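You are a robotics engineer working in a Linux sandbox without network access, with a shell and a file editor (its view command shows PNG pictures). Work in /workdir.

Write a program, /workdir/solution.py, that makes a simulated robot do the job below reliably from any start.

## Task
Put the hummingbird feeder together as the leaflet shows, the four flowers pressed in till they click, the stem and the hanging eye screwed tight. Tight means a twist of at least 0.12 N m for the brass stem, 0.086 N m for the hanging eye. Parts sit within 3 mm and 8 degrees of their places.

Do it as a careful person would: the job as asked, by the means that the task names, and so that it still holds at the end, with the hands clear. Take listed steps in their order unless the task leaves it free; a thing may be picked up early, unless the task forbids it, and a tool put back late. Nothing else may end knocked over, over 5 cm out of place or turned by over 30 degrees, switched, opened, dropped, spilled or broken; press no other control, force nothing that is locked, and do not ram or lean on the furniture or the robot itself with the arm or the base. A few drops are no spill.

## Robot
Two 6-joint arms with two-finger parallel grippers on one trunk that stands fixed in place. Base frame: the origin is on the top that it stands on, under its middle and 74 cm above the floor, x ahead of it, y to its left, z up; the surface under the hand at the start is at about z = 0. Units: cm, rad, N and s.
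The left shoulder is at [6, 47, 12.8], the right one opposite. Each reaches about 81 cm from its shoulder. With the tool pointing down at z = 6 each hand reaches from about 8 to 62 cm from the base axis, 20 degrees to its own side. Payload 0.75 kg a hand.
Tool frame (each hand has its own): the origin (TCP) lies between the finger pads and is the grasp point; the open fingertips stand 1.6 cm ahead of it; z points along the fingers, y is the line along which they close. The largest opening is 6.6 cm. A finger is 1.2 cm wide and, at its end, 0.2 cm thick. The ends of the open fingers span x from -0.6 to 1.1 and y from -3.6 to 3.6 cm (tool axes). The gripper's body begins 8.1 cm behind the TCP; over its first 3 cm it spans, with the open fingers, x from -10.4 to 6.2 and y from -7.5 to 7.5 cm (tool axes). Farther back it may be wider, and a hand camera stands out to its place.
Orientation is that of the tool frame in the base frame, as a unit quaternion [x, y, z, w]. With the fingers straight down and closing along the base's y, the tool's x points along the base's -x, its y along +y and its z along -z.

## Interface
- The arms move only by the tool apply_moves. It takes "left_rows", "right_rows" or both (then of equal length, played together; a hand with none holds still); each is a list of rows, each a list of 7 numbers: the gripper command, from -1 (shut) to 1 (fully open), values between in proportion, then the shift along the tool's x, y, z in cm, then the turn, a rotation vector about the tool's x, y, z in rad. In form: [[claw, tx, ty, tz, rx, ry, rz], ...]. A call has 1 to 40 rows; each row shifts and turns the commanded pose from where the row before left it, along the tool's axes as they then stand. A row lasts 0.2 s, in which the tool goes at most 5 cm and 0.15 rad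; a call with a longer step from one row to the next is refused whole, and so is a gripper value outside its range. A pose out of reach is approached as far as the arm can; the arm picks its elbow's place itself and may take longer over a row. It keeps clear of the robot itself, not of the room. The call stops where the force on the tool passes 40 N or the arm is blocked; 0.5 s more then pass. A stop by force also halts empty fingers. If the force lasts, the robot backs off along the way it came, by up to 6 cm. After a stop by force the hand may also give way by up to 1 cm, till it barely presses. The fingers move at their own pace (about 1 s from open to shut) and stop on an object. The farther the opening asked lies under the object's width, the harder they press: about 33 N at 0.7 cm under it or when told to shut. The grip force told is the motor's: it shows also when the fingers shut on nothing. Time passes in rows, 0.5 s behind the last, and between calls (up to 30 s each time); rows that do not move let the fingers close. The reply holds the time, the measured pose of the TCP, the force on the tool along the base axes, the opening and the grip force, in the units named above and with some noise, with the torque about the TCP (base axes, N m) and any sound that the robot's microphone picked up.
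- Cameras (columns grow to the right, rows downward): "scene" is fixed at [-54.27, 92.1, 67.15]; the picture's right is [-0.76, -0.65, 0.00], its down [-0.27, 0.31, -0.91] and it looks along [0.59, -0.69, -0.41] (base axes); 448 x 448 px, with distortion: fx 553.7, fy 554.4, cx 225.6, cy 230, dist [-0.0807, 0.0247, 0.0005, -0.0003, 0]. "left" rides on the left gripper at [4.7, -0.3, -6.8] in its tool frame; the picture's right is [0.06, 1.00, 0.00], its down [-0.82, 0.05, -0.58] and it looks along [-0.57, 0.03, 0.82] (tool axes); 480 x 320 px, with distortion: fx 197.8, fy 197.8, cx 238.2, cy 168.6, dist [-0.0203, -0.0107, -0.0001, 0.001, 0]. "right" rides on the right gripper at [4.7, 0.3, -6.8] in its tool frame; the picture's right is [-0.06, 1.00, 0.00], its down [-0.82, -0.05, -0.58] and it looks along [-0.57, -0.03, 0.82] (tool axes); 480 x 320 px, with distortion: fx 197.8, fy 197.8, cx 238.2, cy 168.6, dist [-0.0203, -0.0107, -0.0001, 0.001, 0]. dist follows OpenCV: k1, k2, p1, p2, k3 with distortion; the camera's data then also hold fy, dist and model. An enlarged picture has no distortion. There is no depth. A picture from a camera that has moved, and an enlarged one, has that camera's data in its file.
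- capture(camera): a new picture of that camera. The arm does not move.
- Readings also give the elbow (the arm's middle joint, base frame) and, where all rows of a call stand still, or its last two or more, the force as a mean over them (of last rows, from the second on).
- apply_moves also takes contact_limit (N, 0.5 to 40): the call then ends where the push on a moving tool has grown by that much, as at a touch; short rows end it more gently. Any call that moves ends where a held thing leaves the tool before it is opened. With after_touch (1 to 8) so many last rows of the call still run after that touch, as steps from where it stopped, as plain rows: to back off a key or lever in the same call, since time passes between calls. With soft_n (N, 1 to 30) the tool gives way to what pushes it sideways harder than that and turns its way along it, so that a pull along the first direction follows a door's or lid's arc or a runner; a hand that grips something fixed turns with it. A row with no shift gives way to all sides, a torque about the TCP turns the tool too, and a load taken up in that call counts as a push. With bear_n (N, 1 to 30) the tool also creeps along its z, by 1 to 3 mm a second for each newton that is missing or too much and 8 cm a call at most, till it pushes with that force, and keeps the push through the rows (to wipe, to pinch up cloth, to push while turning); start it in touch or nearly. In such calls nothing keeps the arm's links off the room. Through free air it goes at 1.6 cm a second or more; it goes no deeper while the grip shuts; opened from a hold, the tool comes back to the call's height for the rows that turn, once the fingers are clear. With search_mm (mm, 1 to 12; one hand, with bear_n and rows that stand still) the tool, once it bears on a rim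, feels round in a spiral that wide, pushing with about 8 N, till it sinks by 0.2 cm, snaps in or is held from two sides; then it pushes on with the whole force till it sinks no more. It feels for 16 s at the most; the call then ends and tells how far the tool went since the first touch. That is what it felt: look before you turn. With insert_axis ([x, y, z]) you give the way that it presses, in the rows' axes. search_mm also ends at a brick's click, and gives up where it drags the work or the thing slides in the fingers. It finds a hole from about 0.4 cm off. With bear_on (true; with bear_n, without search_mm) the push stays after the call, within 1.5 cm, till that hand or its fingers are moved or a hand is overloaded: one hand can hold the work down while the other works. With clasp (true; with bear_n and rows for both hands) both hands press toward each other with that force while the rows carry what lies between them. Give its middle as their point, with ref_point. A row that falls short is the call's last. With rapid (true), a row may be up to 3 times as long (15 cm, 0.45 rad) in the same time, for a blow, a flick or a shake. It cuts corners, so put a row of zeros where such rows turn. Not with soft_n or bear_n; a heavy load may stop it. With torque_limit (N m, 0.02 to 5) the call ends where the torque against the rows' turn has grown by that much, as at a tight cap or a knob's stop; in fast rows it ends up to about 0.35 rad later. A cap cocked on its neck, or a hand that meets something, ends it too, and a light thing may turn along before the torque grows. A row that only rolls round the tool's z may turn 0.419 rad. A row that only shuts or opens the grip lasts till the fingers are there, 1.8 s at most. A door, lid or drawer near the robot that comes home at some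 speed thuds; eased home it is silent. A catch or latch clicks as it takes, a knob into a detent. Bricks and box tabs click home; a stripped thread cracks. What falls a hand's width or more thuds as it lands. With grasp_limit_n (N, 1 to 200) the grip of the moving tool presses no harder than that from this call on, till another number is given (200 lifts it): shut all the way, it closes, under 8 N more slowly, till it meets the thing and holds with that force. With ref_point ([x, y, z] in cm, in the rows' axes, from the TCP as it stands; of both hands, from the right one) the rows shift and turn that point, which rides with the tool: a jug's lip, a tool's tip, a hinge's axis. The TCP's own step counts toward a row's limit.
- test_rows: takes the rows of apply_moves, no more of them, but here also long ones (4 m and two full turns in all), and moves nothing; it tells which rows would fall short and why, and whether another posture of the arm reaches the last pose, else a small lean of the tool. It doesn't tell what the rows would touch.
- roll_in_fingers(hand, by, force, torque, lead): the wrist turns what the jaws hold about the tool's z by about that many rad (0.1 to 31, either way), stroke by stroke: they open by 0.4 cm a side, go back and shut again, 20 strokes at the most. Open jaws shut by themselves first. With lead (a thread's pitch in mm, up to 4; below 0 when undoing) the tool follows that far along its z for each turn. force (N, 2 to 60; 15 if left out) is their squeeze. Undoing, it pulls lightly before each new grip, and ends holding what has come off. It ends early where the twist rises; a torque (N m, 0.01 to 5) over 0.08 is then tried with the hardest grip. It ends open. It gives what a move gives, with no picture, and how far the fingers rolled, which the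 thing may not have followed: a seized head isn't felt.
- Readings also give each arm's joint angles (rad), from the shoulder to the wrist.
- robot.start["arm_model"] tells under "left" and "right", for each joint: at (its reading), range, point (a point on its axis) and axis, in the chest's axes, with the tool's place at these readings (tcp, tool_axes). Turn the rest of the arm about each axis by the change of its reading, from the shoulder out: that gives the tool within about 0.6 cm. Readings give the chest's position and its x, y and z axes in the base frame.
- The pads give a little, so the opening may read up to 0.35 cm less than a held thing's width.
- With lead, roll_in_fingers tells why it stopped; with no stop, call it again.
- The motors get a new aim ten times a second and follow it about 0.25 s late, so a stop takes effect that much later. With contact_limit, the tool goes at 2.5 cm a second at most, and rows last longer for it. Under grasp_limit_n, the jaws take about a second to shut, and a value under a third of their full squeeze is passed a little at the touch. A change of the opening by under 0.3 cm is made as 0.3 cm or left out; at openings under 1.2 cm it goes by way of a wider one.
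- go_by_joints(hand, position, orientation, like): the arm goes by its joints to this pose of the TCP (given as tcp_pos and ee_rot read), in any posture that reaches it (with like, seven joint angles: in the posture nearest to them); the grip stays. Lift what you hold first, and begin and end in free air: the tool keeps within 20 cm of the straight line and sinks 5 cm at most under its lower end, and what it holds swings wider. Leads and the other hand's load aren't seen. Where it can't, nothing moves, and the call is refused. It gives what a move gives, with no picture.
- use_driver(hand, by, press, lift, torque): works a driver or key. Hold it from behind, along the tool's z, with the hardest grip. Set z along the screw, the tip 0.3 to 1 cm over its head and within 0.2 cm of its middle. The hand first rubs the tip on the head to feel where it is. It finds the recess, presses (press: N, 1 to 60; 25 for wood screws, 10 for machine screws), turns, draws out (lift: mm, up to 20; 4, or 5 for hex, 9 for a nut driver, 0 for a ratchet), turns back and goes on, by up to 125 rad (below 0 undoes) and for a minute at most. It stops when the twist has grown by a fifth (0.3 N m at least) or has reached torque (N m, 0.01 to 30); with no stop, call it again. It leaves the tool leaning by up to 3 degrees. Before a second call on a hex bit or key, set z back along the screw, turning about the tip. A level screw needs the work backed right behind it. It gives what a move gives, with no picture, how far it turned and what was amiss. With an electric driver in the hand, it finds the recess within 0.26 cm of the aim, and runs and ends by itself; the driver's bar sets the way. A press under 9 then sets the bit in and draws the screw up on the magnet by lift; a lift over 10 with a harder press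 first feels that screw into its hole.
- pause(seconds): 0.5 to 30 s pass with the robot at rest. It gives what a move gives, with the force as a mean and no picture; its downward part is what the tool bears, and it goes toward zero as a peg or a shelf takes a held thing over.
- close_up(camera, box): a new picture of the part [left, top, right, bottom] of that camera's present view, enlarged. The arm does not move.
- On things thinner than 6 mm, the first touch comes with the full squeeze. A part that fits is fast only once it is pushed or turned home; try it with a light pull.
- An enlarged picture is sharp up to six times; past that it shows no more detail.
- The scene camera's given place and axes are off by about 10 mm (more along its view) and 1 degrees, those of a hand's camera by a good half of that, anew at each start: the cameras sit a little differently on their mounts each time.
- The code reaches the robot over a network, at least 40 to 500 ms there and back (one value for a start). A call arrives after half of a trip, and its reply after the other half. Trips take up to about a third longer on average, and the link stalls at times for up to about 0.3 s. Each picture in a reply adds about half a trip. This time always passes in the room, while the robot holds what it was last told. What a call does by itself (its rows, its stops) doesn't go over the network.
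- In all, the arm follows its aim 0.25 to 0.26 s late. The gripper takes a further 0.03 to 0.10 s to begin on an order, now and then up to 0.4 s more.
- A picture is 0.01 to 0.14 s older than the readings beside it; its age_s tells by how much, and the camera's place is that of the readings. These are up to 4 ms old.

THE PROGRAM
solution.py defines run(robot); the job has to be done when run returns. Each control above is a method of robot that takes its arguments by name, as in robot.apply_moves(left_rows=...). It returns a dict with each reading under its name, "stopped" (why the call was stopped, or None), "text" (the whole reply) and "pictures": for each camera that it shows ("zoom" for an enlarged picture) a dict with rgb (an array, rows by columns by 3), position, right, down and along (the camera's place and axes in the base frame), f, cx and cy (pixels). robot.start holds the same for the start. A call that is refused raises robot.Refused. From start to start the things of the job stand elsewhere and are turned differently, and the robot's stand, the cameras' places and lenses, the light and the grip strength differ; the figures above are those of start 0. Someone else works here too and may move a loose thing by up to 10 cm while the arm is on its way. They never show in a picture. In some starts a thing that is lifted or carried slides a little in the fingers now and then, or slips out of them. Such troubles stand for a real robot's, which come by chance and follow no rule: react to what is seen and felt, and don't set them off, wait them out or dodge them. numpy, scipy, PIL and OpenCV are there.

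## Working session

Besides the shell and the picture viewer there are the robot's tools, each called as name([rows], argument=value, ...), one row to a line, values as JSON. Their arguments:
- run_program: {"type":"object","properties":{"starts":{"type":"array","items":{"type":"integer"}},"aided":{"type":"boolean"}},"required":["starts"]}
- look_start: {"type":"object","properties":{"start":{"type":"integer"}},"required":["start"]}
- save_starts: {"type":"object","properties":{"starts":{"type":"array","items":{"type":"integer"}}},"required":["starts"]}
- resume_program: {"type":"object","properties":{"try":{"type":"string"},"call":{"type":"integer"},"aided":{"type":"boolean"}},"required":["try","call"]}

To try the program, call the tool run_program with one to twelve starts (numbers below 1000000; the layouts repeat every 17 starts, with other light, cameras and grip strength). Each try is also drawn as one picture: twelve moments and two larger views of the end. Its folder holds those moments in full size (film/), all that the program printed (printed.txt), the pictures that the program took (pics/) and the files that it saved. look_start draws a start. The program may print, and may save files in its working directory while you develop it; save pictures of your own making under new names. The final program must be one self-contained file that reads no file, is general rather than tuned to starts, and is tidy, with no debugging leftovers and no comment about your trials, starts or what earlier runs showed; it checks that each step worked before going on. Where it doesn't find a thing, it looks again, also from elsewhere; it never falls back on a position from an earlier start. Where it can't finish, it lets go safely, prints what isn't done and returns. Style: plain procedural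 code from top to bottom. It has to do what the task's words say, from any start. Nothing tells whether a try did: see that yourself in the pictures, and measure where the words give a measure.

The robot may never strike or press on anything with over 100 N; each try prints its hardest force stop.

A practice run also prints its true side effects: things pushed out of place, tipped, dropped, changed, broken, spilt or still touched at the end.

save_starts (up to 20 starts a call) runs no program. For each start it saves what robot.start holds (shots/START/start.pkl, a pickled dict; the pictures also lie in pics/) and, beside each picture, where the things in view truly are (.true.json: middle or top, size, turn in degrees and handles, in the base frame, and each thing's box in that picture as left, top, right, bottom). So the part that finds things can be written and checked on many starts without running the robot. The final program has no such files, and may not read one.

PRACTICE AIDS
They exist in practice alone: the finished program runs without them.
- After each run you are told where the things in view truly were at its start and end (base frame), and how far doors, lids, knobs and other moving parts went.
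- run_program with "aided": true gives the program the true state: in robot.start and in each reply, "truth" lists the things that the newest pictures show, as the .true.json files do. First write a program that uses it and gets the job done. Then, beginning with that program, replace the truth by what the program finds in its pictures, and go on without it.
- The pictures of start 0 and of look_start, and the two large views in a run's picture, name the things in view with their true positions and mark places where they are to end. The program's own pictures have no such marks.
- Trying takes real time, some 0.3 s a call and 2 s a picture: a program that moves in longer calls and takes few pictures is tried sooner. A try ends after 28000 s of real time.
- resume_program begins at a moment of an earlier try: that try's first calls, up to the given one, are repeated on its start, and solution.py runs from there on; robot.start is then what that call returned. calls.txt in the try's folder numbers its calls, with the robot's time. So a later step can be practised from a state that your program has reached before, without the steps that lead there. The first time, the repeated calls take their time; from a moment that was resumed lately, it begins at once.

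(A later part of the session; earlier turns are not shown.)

```bash
cd /workdir && cat src/j_assembly.py
```

```text
# ---------------------------------------------------------------- putting the feeder together

SEAT = {"dish": 0.0, "cover": 2.1, "flower": 2.35, "stem": 4.8, "moat": 13.3, "eye": 15.3}  # height of each part's foot
# Heights of a part's foot: where it meets its seat if it is out of line, where it has gone in, and where it is taken to.
ENTRY = {"cover": (3.8, 2.8, 2.45), "flower": (3.2, 2.72, 2.5), "stem": (5.9, 5.4, 4.4), "moat": (16.2, 15.4, 15.05),
         "eye": (16.2, 16.0, 14.9)}
MISSES = [(0, 0), (0, 0), (0.15, 0), (-0.15, 0), (0, 0.15), (0, -0.15)]
PITCH = 0.1
Screw = namedtuple("Screw", "stroke twist turns")  # the wrist's stroke, the twist that ends it, turns from entry to seat
SCREWS = {"stem": Screw(4.6, 0.065, 6), "eye": Screw(np.pi, 0.1, 7)}
TIGHT, TIGHTEST = 0.16, 0.22  # N m as read, with the wrist's friction


def fitted(kind=None):
    return [part for part in state["parts"] if "seat" in part and kind in (None, part["kind"])]


def note_feeder(pose):
    state["feeder"] = pose[0] * [1, 1, 0], about(2, bearing(pose[1][:, 0]))
    state["site"] = state["feeder"][0]
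    for part in fitted():
        part["pose"] = compose(state["feeder"], part["seat"])


def note_fitted(part, spot):
    """From now on the part goes with the feeder, its foot on this spot of it."""
    part["seat"] = spot, about(2, bearing(part["pose"][1][:, 0]) - bearing(state["feeder"][1][:, 0]))
    note_feeder(state["feeder"])


def feeder_shape():
    return shape(*[(kind, round(part["seat"][0][2], 1)) for kind in ("cover", "dish", "stem", "moat") for part in fitted(kind)])


def cover_turn(pose, view):
    """The feeder's pose, turned about its axis till the cover's spokes and ports suit the picture."""
    marks = dict(feeder_shape(), edges=cover_marks() + SEAT["cover"] * np.eye(9)[2])
    found = search(marks, [(pose[0], pose[1] @ about(2, angle)) for angle in np.arange(-26, 27) * 0.03], view, 0)
    return max(found, key=lambda each: each[0] - 0.1 * np.sum(turn_between(pose[1], each[1][1]) ** 2))[1]


def sight_feeder(views, within=1.5):
    """Where these pictures show the feeder, as far as it is built."""
    held = [part_points(part) for part in state["parts"] if "held" in part]
    whole, give, heights = hiding(views[-1], held), ([1, 1, 0.3], [0.015, 0.015, 0.1]), np.outer(range(-2, 3), UP)
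    pose = locate(feeder_shape(), [shifted(state["feeder"], 0.3 * by) for by in heights], [whole], within, *give)[0]
    if fitted("cover"):
        pose = cover_turn(pose, whole)
    flowers = [placed(skin("flower"), compose(pose, part["seat"])) for part in fitted("flower")]
    views = [hiding(view, held + flowers) for view in views[::-1]]
    pose, share = locate(feeder_shape(), [shifted(pose, 0.15 * by) for by in heights], views, 0.6, *give)
    if share < 0.3:
        raise Trouble("the feeder is not where it was")
    note_feeder(pose)
    return pose


def watch(hand):
    """Set a hand so that its camera sees the feeder from the side."""
    yaws, heights = (each.ravel() for each in np.meshgrid(YAWS, [9, 13, 17]))
    pos = state["site"] - 20 * heading(yaws) + np.outer(heights, UP)
    set_claw(hand, FULL_OPENING)
    travel(hand, cheapest(hand, pos, tilted(yaws, 0.35), FULL_OPENING, 0.1 * heights - np.cos(yaws + SIDE[hand] * np.pi / 2)))


def sight_across(view, part):
    """Where the other hand's camera sees a held part."""
    pose, axes = compose(tool_pose(part["hand"]), part["held"]), camera(view)[1]
    poses = [shifted(pose, depth * axes[:, 2]) for depth in np.arange(-3, 4) * 0.35]
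    pose, share = locate(single(part["kind"]), poses, [view], 1.5, 0.7, 0.05, axes)
    if share < 0.3:
        raise Trouble("the other hand's camera does not see the %s" % part["kind"])
    return pose


def aim(hand, part, entry, viewer):
    """The tool pose that sets the held part on a spot of the feeder, in line with it; both are taken from one picture."""
    if viewer == hand:
        views = look(hand, np.vstack([surroundings(part, 0.3), placed(circle(1, 0) + entry, state["feeder"])]))
        seen = sight_held(views[0], part)
    else:
        sight_held(capture(hand), part)
        views = look(viewer, np.vstack([surroundings(part, 0.3), part_points(fitted("dish")[0])]))
        seen = sight_across(views[0], part)
    check_grip(part)
    feeder, tool, foot = sight_feeder(views), tool_pose(hand), part["held"][0]
    rot = turn(np.cross(tool[1] @ part["held"][1][:, 2], feeder[1][:, 2] if viewer == hand else UP)) @ tool[1]
    return placed(foot, tool) + placed(entry, feeder) - seen[0] - rot @ foot, rot


def hold_feeder(hand):
    """Press on the cover with shut fingers, between two flowers and leaning away from the stem."""
    gap, turned = (each.ravel() for each in np.meshgrid(np.pi / 4 + np.arange(4) * np.pi / 2, np.arange(-4, 5) * 0.15))
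    spots = placed(5.6 * heading(gap) + (SEAT["cover"] + 1.05) * UP, state["feeder"])
    yaws, point = gap + bearing(state["feeder"][1][:, 0]) + turned, TIP - [0.55, 0, 0]
    rot, own_side = tilted(yaws, -0.66), np.cos(yaws - bearing(state["shoulder"][hand] - state["site"]))
    pos, rot = cheapest(hand, spots - rot @ point + 0.6 * UP, rot, 0, 2 * turned ** 2 - 3 * own_side)
    set_claw(hand, 0)
    travel(hand, (pos + 3 * UP, rot))
    if land(hand, (pos - 0.6 * UP, rot), point, 1.5, 15, 0.25, 1.5):
        raise Trouble("the %s hand does not meet the cover" % hand)


def enter(hand, part, spot, yaws, viewer):
    """Bring the held part down till it has gone into its seat, above a spot of the feeder."""
    kind, (top, inside, bottom) = part["kind"], ENTRY[part["kind"]]
    entry, rot = spot + top * UP, tilted(yaws, skew_of(part))
    pos = placed(entry, state["feeder"]) - rot @ part["held"][0]
    aside = (RADIUS[kind] + 0.3 + 3.3 * max(-skew_of(part), 0)) * (viewer == hand) * heading(yaws)
    aside += (2.0 if viewer == hand else 3.6) * UP
    cost = effort(hand, pos, rot, GRIPS[kind].wide, obstacles(hand, fitted("stem")[0] if kind in ("moat", "eye") else None))
    cost += np.minimum(strain(hand, joints_for(hand, pos + aside, rot)), 20)
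    if not np.isfinite(cost.min()):
        raise Trouble("the %s hand finds no room to fit the %s" % (hand, kind))
    pos, rot, aside = (each[cost.argmin()] for each in (pos, rot, aside))
    travel(hand, lifted(hand, (pos + aside, rot), 1))
    if kind in SCREWS:
        sight_feeder([capture(hand)])
        hold_feeder(OTHER[hand])
    for miss in MISSES:
        go(hand, (pos + aside, rot))
        pos, rot = aim(hand, part, entry, viewer)
        goal, foot = (pos + about(2, bearing(rot[:, 0]))[:, :2] @ miss, rot), part["held"][0]
        touches = not land(hand, goal, foot, 2.6 if kind == "cover" else 1.2, 10, 0.25, top - bottom)
        height = top + placed(foot, tool_pose(hand))[2] - placed(foot, goal)[2]
        if (touches and height < inside + 0.7 and in_line(part, inside)) if kind in SCREWS else height < inside:
            return
        go(hand, raised(hand, goal, aside[2]))
    raise Trouble("the %s does not go into its seat" % kind)


def in_line(part, height):
    """Whether the held stem or eye, whose foot rests at this height, stands on the feeder's axis."""
    views = look(part["hand"], surroundings(part, 1.5))
    seen = sight_held(views[0], part)
    foot, lens = placed(np.array([seen[0], camera(views[0])[0]]), inverse(sight_feeder(views)))
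    return np.linalg.norm((lens + (foot - lens) * (height - lens[2]) / (foot[2] - lens[2]))[:2]) < 0.3


def choose_site():
    """The spot for the feeder that both arms reach best, with as few small parts in the way as may be."""
    dish = loose("dish")[0]
    spots = np.vstack([np.pad(PLAN[::2, ::2].reshape(-1, 2), ((0, 0), (0, 1))), dish["pose"][0] * [1, 1, 0]])
    cost = sum(0.12 * np.maximum(reach_of(hand, spots) - 48, 0) ** 2 for hand in HANDS)
    cost[-1] -= 2
    for mask, room in ((state["fixtures"] > 0, 12.8), (on_block(PLAN), 7.8), (~state["table"], 10)):
        lack = room - distance_transform_edt(~mask, sampling=PLAN_CELL)[plan_cells(spots)]
        cost += 50 * np.maximum(lack, 0) + 0.4 * np.maximum(lack + 2.5, 0)
    for peg in placed(PEGS, state["block"]):
        cost += 50 * np.maximum(12 - np.linalg.norm((spots - peg)[:, :2], axis=1), 0)
    for part in state["parts"]:
        distance = np.linalg.norm((spots - centre(part))[:, :2], axis=1)
        if part["kind"] == "cover":
            cost += 50 * np.maximum(RADIUS["cover"] + RADIUS["dish"] + 1 - distance, 0)
        elif part is not dish:
            cost += distance < in_the_way(part)
    return spots[cost.argmin()]


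def in_the_way(part):
    """How near to the feeder's middle a loose part is under the cover or too close to it for the fingers."""
    return RADIUS["cover"] + RADIUS[part["kind"]] + 1


def set_dish():
    if not loose("dish"):
        raise Trouble("no dish is to be seen")
    dish = loose("dish")[0]
    state["site"] = site = choose_site()
    small = loose("flower") + loose("moat") + loose("eye") + [stem for stem in loose("stem") if tipped(stem["pose"]) > 0.5]
    blocking = [part for part in small if np.linalg.norm((centre(part) - site)[:2]) < in_the_way(part)
                or not np.isfinite(grip_cost(part))]
    while blocking:
        part = min(blocking, key=grip_cost)
        put_aside(take(part)[0], part)
        blocking = [other for other in blocking if other is not part]
    if np.linalg.norm((centre(dish) - site)[:2]) > 0.5:
        put_down(take(dish)[0], dish, site[None])
    state["feeder"] = dish["pose"]
    note_fitted(dish, np.zeros(3))
    dish["fast"] = True


def fit_cover():
    hand, cover = fetch("cover")
    watch(OTHER[hand])
    spoke = tilted(YAWS, skew_of(cover)) @ cover["held"][1] @ heading(np.pi / 4)
    enter(hand, cover, np.zeros(3), YAWS[np.cos(4 * (bearing(spoke) - 1.1)) > 0.4], OTHER[hand])
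    foot = cover["held"][0]
    sink(hand, foot, placed(foot, tool_pose(hand))[2] - 1.2, 10, 0.2)
    let_go(hand, cover)
    state["feeder"] = state["feeder"][0], cover["pose"][1]
    note_fitted(cover, SEAT["cover"] * UP)
    sight_feeder([capture(hand)])
    cover["fast"] = True


def clicked():
    return any("snap" in line or "click" in line for line in state["heard"])


def set_flower():
    """Stand a flower in the free port that is nearest to the hand's shoulder."""
    hand, flower = fetch("flower")
    taken = [part["seat"][0] for part in fitted("flower")]
    free = [port * [1, 1, 0] for port in PORTS if all(np.linalg.norm((port - spot)[:2]) > 1 for spot in taken)]
    port = min(free, key=lambda port: reach_of(hand, placed(port, state["feeder"])))
    state["heard"].clear()
    enter(hand, flower, port, YAWS, hand)
    let_go(hand, flower)
    note_fitted(flower, port + SEAT["flower"] * UP)
    flower["fast"] = clicked()


def press_flower(flower):
    """Press a flower that stands in its port till it clicks, with the tips of the shut fingers."""
    hand = min(HANDS, key=lambda hand: np.linalg.norm(tool_pose(hand)[0] - flower["pose"][0]))
    yaws, tilts = (each.ravel() for each in np.meshgrid(YAWS, [-0.15, 0, 0.15, 0.3]))
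    rot, boss = tilted(yaws, tilts), 2.1 * UP
    extra = 60 * tilts ** 2 + 0.5 * np.linalg.norm(turn_between(tool_pose(hand)[1], rot), axis=1)
    pos, rot = cheapest(hand, placed(boss, flower["pose"]) - rot @ TIP, rot, 0, extra, flower)
    set_claw(hand, GRIPS["flower"].wide)
    travel(hand, (pos + 2.5 * UP, rot))
    views = look(hand, surroundings(flower, 0.5))
    sight_feeder(views)
    goal = placed(boss, sight_standing(views, flower)) - rot @ TIP, rot
    set_claw(hand, 0)
    state["heard"].clear()
    if land(hand, goal, TIP, 1.2, 10, 0.25, 1.0):
        raise Trouble("the fingers missed the flower")
    for _ in range(12):
        if not clicked() and push(hand) < 31:
            bear(hand, push(hand) + 5)
    flower["presses"] = flower.get("presses", 0) + 1
    flower["fast"] = clicked() or flower["presses"] > 1
    ease(hand)
    withdraw(hand)


def fit_flower():
    waiting = [flower for flower in fitted("flower") if not flower.get("fast")]
    if waiting:
        press_flower(waiting[0])
    else:
        set_flower()


def wound_back(hand, kind):
    """The yaw from which a whole stroke can be made."""
    return bearing(state["site"] - state["shoulder"][hand]) + SCREWS[kind].stroke / 2


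def screwing_grip(hand, part, pose):
    """The tool pose that grips a part on its thread, wound back; the eye is taken by the flats beside its ring."""
    yaw = wound_back(hand, part["kind"])
    if part["kind"] == "eye":
        yaw += min(wrapped(bearing(pose[1][:, 0]) + np.pi / 8 * np.array([-1, 1, 7, 9]) - yaw), key=abs)
    return grip_poses(part["kind"], pose, yaw, 0.0)


def regrip(hand, part):
    """Look how a part stands on its thread and take hold of it afresh."""
    go(hand, raised(hand, screwing_grip(hand, part, part["pose"]), 0.8))
    seen = sight_standing(look(hand, surroundings(part, 0.5)), part)
    goal = screwing_grip(hand, part, seen)
    state["feeder"] = shifted(state["feeder"], seen[0] - part["pose"][0])
    part["pose"] = seen
    note_fitted(part, part["seat"][0])
    settle(hand, goal, TIP, 0.1)
    sink(hand, TIP, placed(TIP, goal)[2], 11, 0.25)
    set_claw(hand, 0, grasp_limit_n=200)
    check_grip(part)


def screw_down(hand, part):
    """Turn the part that the hand grips on its thread, stroke by stroke, till it stops twice at its seat."""
    kind, screw, stops = part["kind"], SCREWS[part["kind"]], 0
    for _ in range(24):
        press(hand, 7)
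        before = joints(hand)[5]
        stopped = roll(hand, screw.stroke, PAD, 0.14, torque_limit=screw.twist)
        angle = joints(hand)[5] - before
        press(OTHER[hand], 15)
        part["turns"] = part.get("turns", 0) + angle / (2 * np.pi)
        left = screw.turns - part["turns"]
        part["seat"] = UP * (SEAT[kind] + PITCH * max(left, 0)), part["seat"][1] @ about(2, -angle)
        note_feeder(state["feeder"])
        ease(hand)
        set_claw(hand, GRIPS[kind].wide)
        stops = stops + 1 if stopped else 0
        if (stops > 1 and angle < 1.2 and left < 4) or left < -3:
            return
        roll(hand, -angle, PAD)
        regrip(hand, part)
    raise Trouble("the %s does not come to its seat" % kind)


def tighten_stem(hand):
    """The shaft is too thin for the full twist, so take the eight-sided foot from the side and swing round it."""
    point, foot = TIP + [0.55, 0, 0], (SEAT["stem"] + 0.5) * UP
    yaws = bearing(state["site"] - state["shoulder"][hand]) + np.arange(0.5, -0.65, -0.05)
    rots = tilted(yaws, 0.68)
    set_claw(hand, 4.6)
    go(hand, lifted(hand, tool_pose(hand), 7))
    spots = placed(foot, sight_feeder([capture(hand)])) - rots @ point
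    travel(hand, (spots[0] - 10 * rots[0][:, 2], rots[0]))
    press(OTHER[hand], 22)
    go(hand, (spots[0] - 3 * rots[0][:, 2], rots[0]))
    spots = placed(foot, sight_feeder([capture(hand)])) - rots @ point
    go(hand, (spots[0], rots[0]))
    settle(hand, (spots[0], rots[0]), point, 0.1)
    set_claw(hand, 0, grasp_limit_n=200)
    if abs(opening(hand) - 2.6) > 0.4:
        raise Trouble("the fingers missed the stem's foot")
    route, on_flats = joints_for(hand, spots, rots) + aimed_joints(hand) - joints(hand), 0
    for step in range(1, len(route) - 1, 2):
        drive(hand, route[step:step + 2], rest=2)
        on_flats += bool(on_flats or opening(hand) < 2.59)
        if on_flats > 4:
            break
    set_claw(hand, 4.6)
    pos, rot = tool_pose(hand)
    go(hand, (pos - 10 * rot[:, 2], rot))


def tighten_eye(hand, eye):
    """Twist the eye in small steps till the wrist feels it tight; that twist goes through the stem's thread as well."""
    press(OTHER[hand], 22)
    regrip(hand, eye)
    twists = [0, 0, 0]
    while len(twists) < 19 and np.mean(twists[-3:]) < TIGHTEST:
        roll(hand, 0.09, PAD, 0.05, rest=2)
        twists.append(state["reading"][hand + "_moment"][2])
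    set_claw(hand, GRIPS["eye"].wide)
    withdraw(hand)
    if np.convolve(twists, np.ones(3) / 3).max() < TIGHT:
        raise Trouble("the eye does not get tight")


def fit_screw(kind):
    """Set the stem or the eye on its thread and screw it tight, with the other hand holding the feeder down."""
    if fitted(kind):
        part = fitted(kind)[0]
        hand = part["hand"]
        set_claw(hand, GRIPS[kind].wide)
        travel(hand, lifted(hand, screwing_grip(hand, part, part["pose"]), LENGTH[kind] - GRIPS[kind].along + 2))
        sight_feeder([capture(hand)])
        hold_feeder(OTHER[hand])
        regrip(hand, part)
    else:
        hand, part = fetch(kind)
        enter(hand, part, np.zeros(3), np.array([wound_back(hand, kind)]), hand)
        part["pose"] = compose(tool_pose(hand), part.pop("held"))
        note_fitted(part, UP * (SEAT[kind] + PITCH * SCREWS[kind].turns))
    screw_down(hand, part)
    if kind == "stem":
        tighten_stem(hand)
    else:
        tighten_eye(hand, part)
    part["fast"] = True
    ease(OTHER[hand])
    withdraw(OTHER[hand])
    park(OTHER[hand])


def fit_moat():
    if not fitted("moat"):
        hand, moat = fetch("moat")
        enter(hand, moat, np.zeros(3), YAWS, hand)
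        go(hand, shifted(tool_pose(hand), -1.0 * UP))
        sink(hand, moat["held"][0], SEAT["moat"] - 1, 9, 0.25)
        let_go(hand, moat)
        note_fitted(moat, SEAT["moat"] * UP)
        views = look(hand, surroundings(moat, 1.0))
        feeder = sight_feeder(views)
        if np.linalg.norm(placed(sight_standing(views, moat)[0], inverse(feeder)) - SEAT["moat"] * UP) > 0.7:
            raise Trouble("the moat does not sit on the stem's shoulder")
    fitted("moat")[0]["fast"] = True
```

```bash
cd /workdir && cat src/i_handling.py src/z_run.py
```

```text
# ---------------------------------------------------------------- picking up and putting down

# Where a part is gripped along its axis, how deep between the fingers, its width there, the opening to come with
# and that for tight spots, the greatest squeeze, and by how much the fingers may be out of line with its axis.
Grip = namedtuple("Grip", "along depth width wide narrow squeeze skew")
GRIPS = {"dish": Grip(3.6, 1.2, 1.75, 4.4, 3.0, 200, 0.46), "cover": Grip(2.2, 0.8, 3.4, 5.6, 4.6, 200, 0.31),
         "flower": Grip(1.8, 0.5, 2.7, 4.8, 3.8, 200, 0.48), "stem": Grip(6.6, 1.2, 1.3, 4.0, 2.4, 200, 0.08),
         "moat": Grip(1.6, 0.9, 5.33, 6.6, 6.2, 15, 0.31), "eye": Grip(0.9, 0.55, 1.8, 4.0, 2.8, 200, 0.08)}
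TILTS = np.array([-0.66, -0.55, -0.45, -0.3, -0.15, 0, 0.15, 0.3, 0.45, 0.6, 0.75, 0.87])
YAWS = np.arange(24) * np.pi / 12
TIP, PAD = np.array([0.3, 0, 1.55]), np.array([0.3, 0, 0])
RIGHTS_ITSELF = 0.36  # a part let go at less than this tilt comes to stand
WORK_REACH = 54.0


def grip_poses(kind, pose, yaw, tilt):
    """Tool poses that grip a part, with the fingertips clear of what it lies on."""
    rot = tilted(yaw, tilt)
    along = 4.5 if kind == "stem" and tipped(pose) > 0.5 else GRIPS[kind].along
    tip = placed(along * UP, pose) + GRIPS[kind].depth * rot[..., 2]
    tip[..., 2] = np.maximum(tip[..., 2], placed(skin(kind), pose)[:, 2].min() + 0.3 + 0.55 * abs(np.sin(tilt)))
    return tip - rot @ TIP, rot


def best_grip(kind, pose, around, hovering=None):
    """The grip that holds a part ready for its seat, or else one to set it down in a better way."""
    axis = pose[1][:, 2]
    if 0.25 < tipped(pose) < 2.9:
        yaws = bearing(axis) + np.array([0, np.pi])
    else:
        yaws = bearing(pose[1][:, 0]) + np.pi / 8 * np.array([-1, 1, 7, 9]) if kind == "eye" else YAWS
    yaws, tilts = (each.ravel() for each in np.meshgrid(yaws, TILTS))
    skew = wrapped(np.arctan2(heading(yaws) @ axis, axis[2]) + tilts)
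    righting = np.clip(skew, TILTS[0], TILTS[-1])
    left = abs(skew - righting)
    gains = left < (1.75 if tipped(pose) > 2.5 else RIGHTS_ITSELF)
    pos, rot = grip_poses(kind, pose, yaws, tilts)
    grips = []
    for hand in HANDS:
        ready = (abs(skew) <= GRIPS[kind].skew) & (reach_of(hand, state["site"]) < WORK_REACH)
        extra = np.where(ready, 8 * skew ** 2, np.where(gains, 8 + 4 * left, 18) + tilts ** 2)
        extra += 0.3 * np.sin(yaws - bearing(pose[0] - state["shoulder"][hand])) ** 2
        if hand == hovering:
            extra += 0.7 * np.linalg.norm(turn_between(tool_pose(hand)[1], rot), axis=1) - 1.5
        for width, risk in ((GRIPS[kind].wide, 0), (GRIPS[kind].narrow, 2)):
            cost = effort(hand, pos, rot, width, around) + extra + risk
            best = cost.argmin()
            grips.append({"cost": cost[best], "hand": hand, "yaw": yaws[best], "tilt": tilts[best], "opening": width,
                          "ready": ready[best], "putting tilt": np.where(gains, righting, tilts)[best]})
    return min(grips, key=lambda grip: grip["cost"])


def grip_cost(part):
    return best_grip(part["kind"], part["pose"], obstacles(skip=part))["cost"]


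def identify(hand, part):
    """Look down at a part and note how it lies."""
    views = look(hand, surroundings(part, 2.0))
    score, pose = recognise(part["kind"], centre(part), views[:1], 2.6)
    if score < LIKELY:
        raise Trouble("the %s is not where it was" % part["kind"])
    part["pose"] = grounded(part["kind"], pose)


def sight_standing(views, part):
    """Where these pictures show a part that is not held and whose pose is nearly known."""
    poses = spun(part["pose"], part["kind"]) if tipped(part["pose"]) < 0.25 else [part["pose"]]
    pose, share = locate(single(part["kind"]), poses, views[:1], 0.8, [0.5, 0.5, 0.2], [0.03, 0.03, 0.1])
    if share < 0.3:
        raise Trouble("the %s is not where it was" % part["kind"])
    return pose


def surprise(part, pose):
    """How unlikely it is that a held part has come to this pose: it may slide down or swing, but hardly stray sideways."""
    tool = tool_pose(part["hand"])
    before, pads = compose(tool, part["held"]), placed(TIP, tool)
    moved = placed(placed(pads, inverse(before)), pose) - pads
    swing, spin = np.linalg.norm(pose[1] - before[1], axis=0)[[2, 0]]
    return np.minimum([2 * moved[2] ** 2, 3 * moved[:2] @ moved[:2], 3 * swing ** 2, spin ** 2], [0.08, 0.3, 0.08, 0.1]).sum()


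def sight_held(view, part, also=()):
    """Note how a part sits in the fingers, where it may have slid or, but for the eye, swung; returns its pose."""
    kind, tool = part["kind"], tool_pose(part["hand"])
    model, before, give = single(kind), compose(tool, part["held"]), 0.015 if kind == "eye" else 0.05
    poses = [shifted(before, -slide * UP) for slide in np.arange(-0.8, 4.5 if kind == "stem" else 1.6, 0.2)] + list(also)
    if kind != "eye":
        swings = [(TIP - rot @ TIP, rot) for rot in about(1, np.arange(-8, 9) * 0.04)]
        poses += [compose(tool, compose(swing, part["held"])) for swing in swings] + spun(before, kind)
    found = sorted(search(model, poses, view, 0.6, tool[1][:, 2]), key=lambda each: surprise(part, each[1]) - each[0])
    fits = [fit(model, pose, [view], [0.3, 0.15, 0.2], [give, give, 0.15], tool[1]) for _, pose in found[:6]]
    pose, share = max(fits, key=lambda each: each[1] + search(model, [each[0]], view, 0)[0][0] - 2 * surprise(part, each[0]))
    if share < 0.3:
        raise Trouble("the %s is not to be seen in the fingers" % kind)
    part["held"] = compose(inverse(tool), pose)
    return pose


def check_grip(part):
    if abs(opening(part["hand"]) - GRIPS[part["kind"]].width) > 0.6:
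        raise Trouble("the fingers do not hold the %s as they should" % part["kind"])


def look_from_above(hand, part, grip_pose):
    park(OTHER[hand])
    set_claw(hand, GRIPS[part["kind"]].wide)
    travel(hand, lifted(hand, grip_pose, part_points(part)[:, 2].max() + 3.5 - placed(TIP, grip_pose)[2]))
    identify(hand, part)


def best_push(part, hands):
    """The hand, and its poses at both ends, for the push that best brings a part into the open."""
    around, points, options = obstacles(skip=part), part_points(part)[::5], []
    middle = np.append(placed(GRIPS[part["kind"]].along * UP, part["pose"])[:2], points[:, 2].min() + 0.6)
    for yaw in YAWS:
        way, rots = heading(yaw), tilted(yaw + np.arange(4) * np.pi / 2, 0.0)
        room = [min(gaps(around, points + by * way).min(), 2.5) for by in (2, 3, 4)]
        tips = np.linspace(middle + (((points - middle) @ way).min() - 1.2) * way, middle + 3 * way, 4)
        for hand in hands:
            cost = sum(effort(hand, tip - rots @ TIP, rots, 0, around) for tip in tips) / 4 + [0.5, 0, 0.5, 0] - sum(room)
            rot = rots[cost.argmin()]
            options.append((cost.min(), hand, (tips[0] - rot @ TIP, rot), (tips[-1] - rot @ TIP, rot)))
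    cost, *best = min(options, key=lambda option: option[0])
    if not np.isfinite(cost):
        raise Trouble("no hand can get at the %s" % part["kind"])
    return best


def nudge(part):
    """Push a part that is too hemmed in for a grip into the open, with shut fingers."""
    hand, start, _ = best_push(part, HANDS)
    look_from_above(hand, part, (centre(part) - start[1] @ TIP, start[1]))
    if np.isfinite(grip_cost(part)):
        return
    _, start, end = best_push(part, [hand])
    set_claw(hand, 0)
    travel(hand, lifted(hand, start, 3))
    land(hand, start, TIP, 2.0, step=0.3)
    go(hand, end, 0.5)
    withdraw(hand)
    part["pose"] = shifted(part["pose"], 4 * unit(end[0] - start[0]))


def hover(part):
    """Bring a hand above a part, set for the best grip on it as the close view shows it; returns that grip."""
    kind, hand, looked_from = part["kind"], None, None
    for _ in range(7):
        grip = best_grip(kind, part["pose"], obstacles(skip=part), hand)
        goal = grip_poses(kind, part["pose"], grip["yaw"], grip["tilt"])
        if not np.isfinite(grip["cost"]):
            nudge(part)
            hand = None
        elif grip["hand"] == hand and np.linalg.norm(placed(-5 * UP, goal) - placed(-5 * UP, looked_from)) < 2 \
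                and np.linalg.norm(turn_between(goal[1], looked_from[1])) < 0.4:
            return grip
        else:
            hand, looked_from = grip["hand"], goal
            look_from_above(hand, part, goal)
    raise Trouble("the pictures disagree on how the %s lies" % kind)


def grasp(part, grip):
    """Close the hovering hand on a part."""
    kind, hand = part["kind"], grip["hand"]
    go(hand, raised(hand, grip_poses(kind, part["pose"], grip["yaw"], grip["tilt"]), 2.5))
    seen = sight_standing(look(hand, surroundings(part, 0.5)), part)
    goal = grip_poses(kind, seen, grip["yaw"], grip["tilt"])
    if grip["opening"] != GRIPS[kind].wide:
        set_claw(hand, grip["opening"])
    settle(hand, goal, TIP, 0.1)
    if not sink(hand, TIP, placed(TIP, goal)[2], 11, 0.5) and placed(TIP, tool_pose(hand))[2] > placed(TIP, goal)[2] + 0.5:
        raise Trouble("the fingers came down on something beside the %s" % kind)
    ease(hand)
    set_claw(hand, 0, grasp_limit_n=GRIPS[kind].squeeze)
    part.update({"hand": hand, "putting tilt": grip["putting tilt"]})
    check_grip(part)
    held = compose(inverse(tool_pose(hand)), seen)
    part["held"] = shifted(held, [0, -placed(GRIPS[kind].along * UP, held)[1], 0])


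def lift(part):
    """Lift a gripped part and look at it; False if it has slipped or slid far, and is then set straight back."""
    hand, held, stood = part["hand"], part["held"], part["pose"]
    start, slide = tool_pose(hand), 0.0
    try:
        go(hand, raised(hand, start, 2.5))
        both = np.vstack([surroundings(part, 0.5), placed(skin(part["kind"]), stood)])
        seen = sight_held(look(hand, both)[0], part, [compose(start, held)])
        slide = compose(tool_pose(hand), held)[0][2] - seen[0][2]
        check_grip(part)
        if slide < GRIPS[part["kind"]].depth + 0.2:
            return True
        print("The %s has slipped by %.1f cm." % (part["kind"], slide))
    except Trouble as trouble:
        print("While lifting:", trouble)
    if opening(hand) > 0.3:
        sink(hand, TIP, placed(TIP, start)[2] + max(slide - 0.3, 0), 9, 0.3)
    let_go(hand, part)
    part["pose"] = stood
    return False


def take(part):
    """Pick up a part; returns the hand and whether it holds the part ready for its seat."""
    for _ in range(4):
        grip = hover(part)
        grasp(part, grip)
        if lift(part):
            return grip["hand"], grip["ready"] and abs(skew_of(part)) < GRIPS[part["kind"]].skew + 0.1
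    raise Trouble("the %s keeps slipping from the fingers" % part["kind"])


def skew_of(part):
    """The tilt of the tool at which the held part is upright."""
    axis = part["held"][1][:, 2]
    return np.arctan2(-axis[0], -axis[2])


def let_go(hand, part):
    """Open the fingers and draw them back from a part that has been set down."""
    ease(hand)
    part["pose"] = compose(tool_pose(hand), part.pop("held"))
    set_claw(hand, GRIPS[part["kind"]].wide)
    withdraw(hand)


def withdraw(hand):
    pos, rot = tool_pose(hand)
    go(hand, lifted(hand, (pos - 4 * abs(rot[2, 0]) * rot[:, 2], rot), 4))


def lying_after(kind, pose):
    """How a part comes to rest when it is let go in this pose."""
    tilts = [tilt for tilt in REST_TILTS[kind] if 0 < tilt < 3]
    tilt = np.pi if tipped(pose) > 2.5 else tilts[0] if tilts and tipped(pose) > RIGHTS_ITSELF else 0
    rot = about(2, bearing(pose[1][:, 2]) + np.pi / 2) @ about(0, tilt) if tilt else about(2, bearing(pose[1][:, 0]))
    return resting(kind, middle_of(single(kind), pose), rot, 0)


def put_down(hand, part, spots):
    """Set the held part down on the best of these spots, turned so that it is easy to take again."""
    kind, (foot, held_rot), around = part["kind"], part["held"], obstacles(hand)
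    tilt = skew_of(part) if abs(skew_of(part) - part["putting tilt"]) < 0.35 else part["putting tilt"]
    options = []
    for rot in tilted(YAWS, np.clip(tilt, TILTS[0], TILTS[-1])):
        pos = spots + resting(kind, np.zeros(3), rot @ held_rot, 0)[0] - rot @ foot
        pos[:, 2] = np.maximum(pos[:, 2], 0.4 - (np.vstack(finger_points(GRIPS[kind].wide)) @ rot[2]).min())
        cost = effort(hand, pos, np.broadcast_to(rot, (len(pos), 3, 3)), GRIPS[kind].wide, around)
        cost += 0.03 * np.linalg.norm(pos - tool_pose(hand)[0], axis=1) + 0.002 * (reach_of(hand, spots) - 38) ** 2
        if reach_of(hand, state["site"]) >= WORK_REACH:
            cost += np.maximum(reach_of(OTHER[hand], spots) - 52, 0)
        options += [(cost[i], (pos[i], rot)) for i in np.argsort(cost)[:4] if np.isfinite(cost[i])]
    if not options:
        raise Trouble("there is no room to set the %s down" % kind)
    if tipped(compose(options[0][1], part["held"])) > RIGHTS_ITSELF:
        options = [(cost + best_grip(kind, lying_after(kind, compose(goal, part["held"])), around)["cost"], goal)
                   for cost, goal in options]
    goal = min(options, key=lambda option: option[0])[1]
    travel(hand, lifted(hand, goal, 4))
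    go(hand, raised(hand, goal, 2.0))
    settle(hand, goal, TIP, 0.3)
    sink(hand, TIP, placed(TIP, goal)[2] - 1.2, 9, 0.3)
    let_go(hand, part)
    part["pose"] = lying_after(kind, part["pose"])


def put_aside(hand, part):
    """Set the held part down on open table, away from where the feeder is built."""
    size = max(RADIUS[part["kind"]], LENGTH[part["kind"]] / 2)
    room = distance_transform_edt((height_map() < 0) & state["table"] & ~on_block(PLAN), sampling=PLAN_CELL)[::10, ::10]
    spots = np.pad(PLAN[::10, ::10], ((0, 0), (0, 0), (0, 1)))
    room = np.minimum(room, np.linalg.norm(spots - state["site"], axis=2) - RADIUS["cover"])
    room[(reach_of(hand, spots) > 56) | (reach_of(hand, spots) < 20) | (spots[..., 0] < 3)] = 0
    put_down(hand, part, spots[room > max(min(room.max() - 2, size + 4), size + 1)])


def loose(kind):
    return [part for part in state["parts"] if part["kind"] == kind and "seat" not in part]


def fetch(kind):
    """Get a part of this kind into a hand, ready for its seat; it is turned over on the table as often as that takes."""
    if not loose(kind):
        raise Trouble("no %s is to be seen" % kind)
    part = min(loose(kind), key=grip_cost)
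    for _ in range(6):
        hand, ready = take(part)
        if ready:
            return hand, part
        put_aside(hand, part)
    raise Trouble("the %s does not come to lie so that it can be fitted" % kind)


# ---------------------------------------------------------------- the job

STEPS = {"dish": set_dish, "cover": fit_cover, "flower": fit_flower, "stem": partial(fit_screw, "stem"), "moat": fit_moat,
         "eye": partial(fit_screw, "eye")}
MOST_SETBACKS = 12


def begin(robot):
    start = robot.start
    state.clear()
    state.update(robot=robot, reading=start, wood={}, tips={}, heard=[], parts=[], setbacks=0,
                 errors={hand: np.zeros(12) for hand in HANDS}, claw=dict.fromkeys(HANDS, FULL_OPENING),
                 trail={hand: -JOG / 4 for hand in HANDS})
    state["shoulder"] = {hand: np.add(start["arm_model"][hand]["point"][1], start["chest position"]) for hand in HANDS}
    state["aim"] = {hand: read_pose(hand) for hand in HANDS}


def fly(hand, goal):
    follow(hand, sweep(hand, joints(hand), joints_for(hand, *goal)))


def survey():
    """Pictures of the whole table from both hands; after each setback they are taken from other places."""
    views, shift = [], 1.2 * (heading(0.0) - heading(2.4 * state["setbacks"]))
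    for hand in HANDS:
        fly(hand, park_pose(hand))
    for hand in HANDS:
        for pose in SURVEY:
            fly(hand, shifted(survey_pose(hand, *pose), shift))
            views.append(capture(hand))
        fly(hand, park_pose(hand))
    return views


def free_hands():
    """Set down what the hands hold and take them out of the way."""
    for hand in HANDS:
        part = load_of(hand)
        if part and opening(hand) < 0.3:
            part.pop("held")
        elif not part:
            ease(hand)
            if opening(hand) > 0.3 > state["claw"][hand]:
                set_claw(hand, opening(hand) + 1.5)
        if tool_pose(hand)[0][2] < 22:
            withdraw(hand)
    for hand in HANDS:
        if load_of(hand):
            park(OTHER[hand])
            with suppress(Trouble):
                sight_held(capture(hand), load_of(hand))
            put_aside(hand, load_of(hand))
    for hand in sorted(HANDS, key=lambda hand: -tool_pose(hand)[0][2]):
        park(hand)
        set_claw(hand, FULL_OPENING)


def still_seated(part, views):
    views = best_views(views, centre(part), RADIUS[part["kind"]] + 1, 4)
    return locate(single(part["kind"]), spun(part["pose"], part["kind"], 0.2), views, 1.0, 0.4, [0.03, 0.03, 0.2])[1] > 0.35


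def look_around():
    """Find the block, the feeder and the parts anew."""
    views = survey()
    plan = plan_view(views)[0]
    state["block"] = find_block(plan)
    covers = likely_spots(plan, "cover")
    if covers and fitted("cover"):
        state["parts"] = fitted()
        note_feeder((covers[0], state["feeder"][1]))
        sight_feeder(best_views(views, covers[0], RADIUS["cover"], 1), 4)
        state["parts"] = [part for part in fitted() if part.get("fast") or still_seated(part, views)]
    else:
        state["parts"] = []
    for kind, needed in NEEDED.items():
        missing = needed - len(fitted(kind))
        if missing:
            state["parts"] += spot_parts(kind, views, plan_view(views, floor_map())[0], state["parts"])[:missing]


def undone():
    return [kind for kind in STEPS if sum(bool(part.get("fast")) for part in fitted(kind)) < NEEDED[kind]]


def run(robot):
    begin(robot)
    views = survey()
    calibrate(views)
    take_stock(views)
    in_order = True
    while undone() and state["setbacks"] < MOST_SETBACKS:
        try:
            if not in_order:
                free_hands()
                look_around()
            in_order = True
            STEPS[undone()[0]]()
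        except (Trouble, robot.Refused) as trouble:
            print("Setback:", trouble)
            state["setbacks"] += 1
            in_order = False
    try:
        free_hands()
    except (Trouble, robot.Refused) as trouble:
        print("The hands are not clear:", trouble)
    print("Not done: " + ", ".join(undone()) if undone() else "The feeder is put together.")
```

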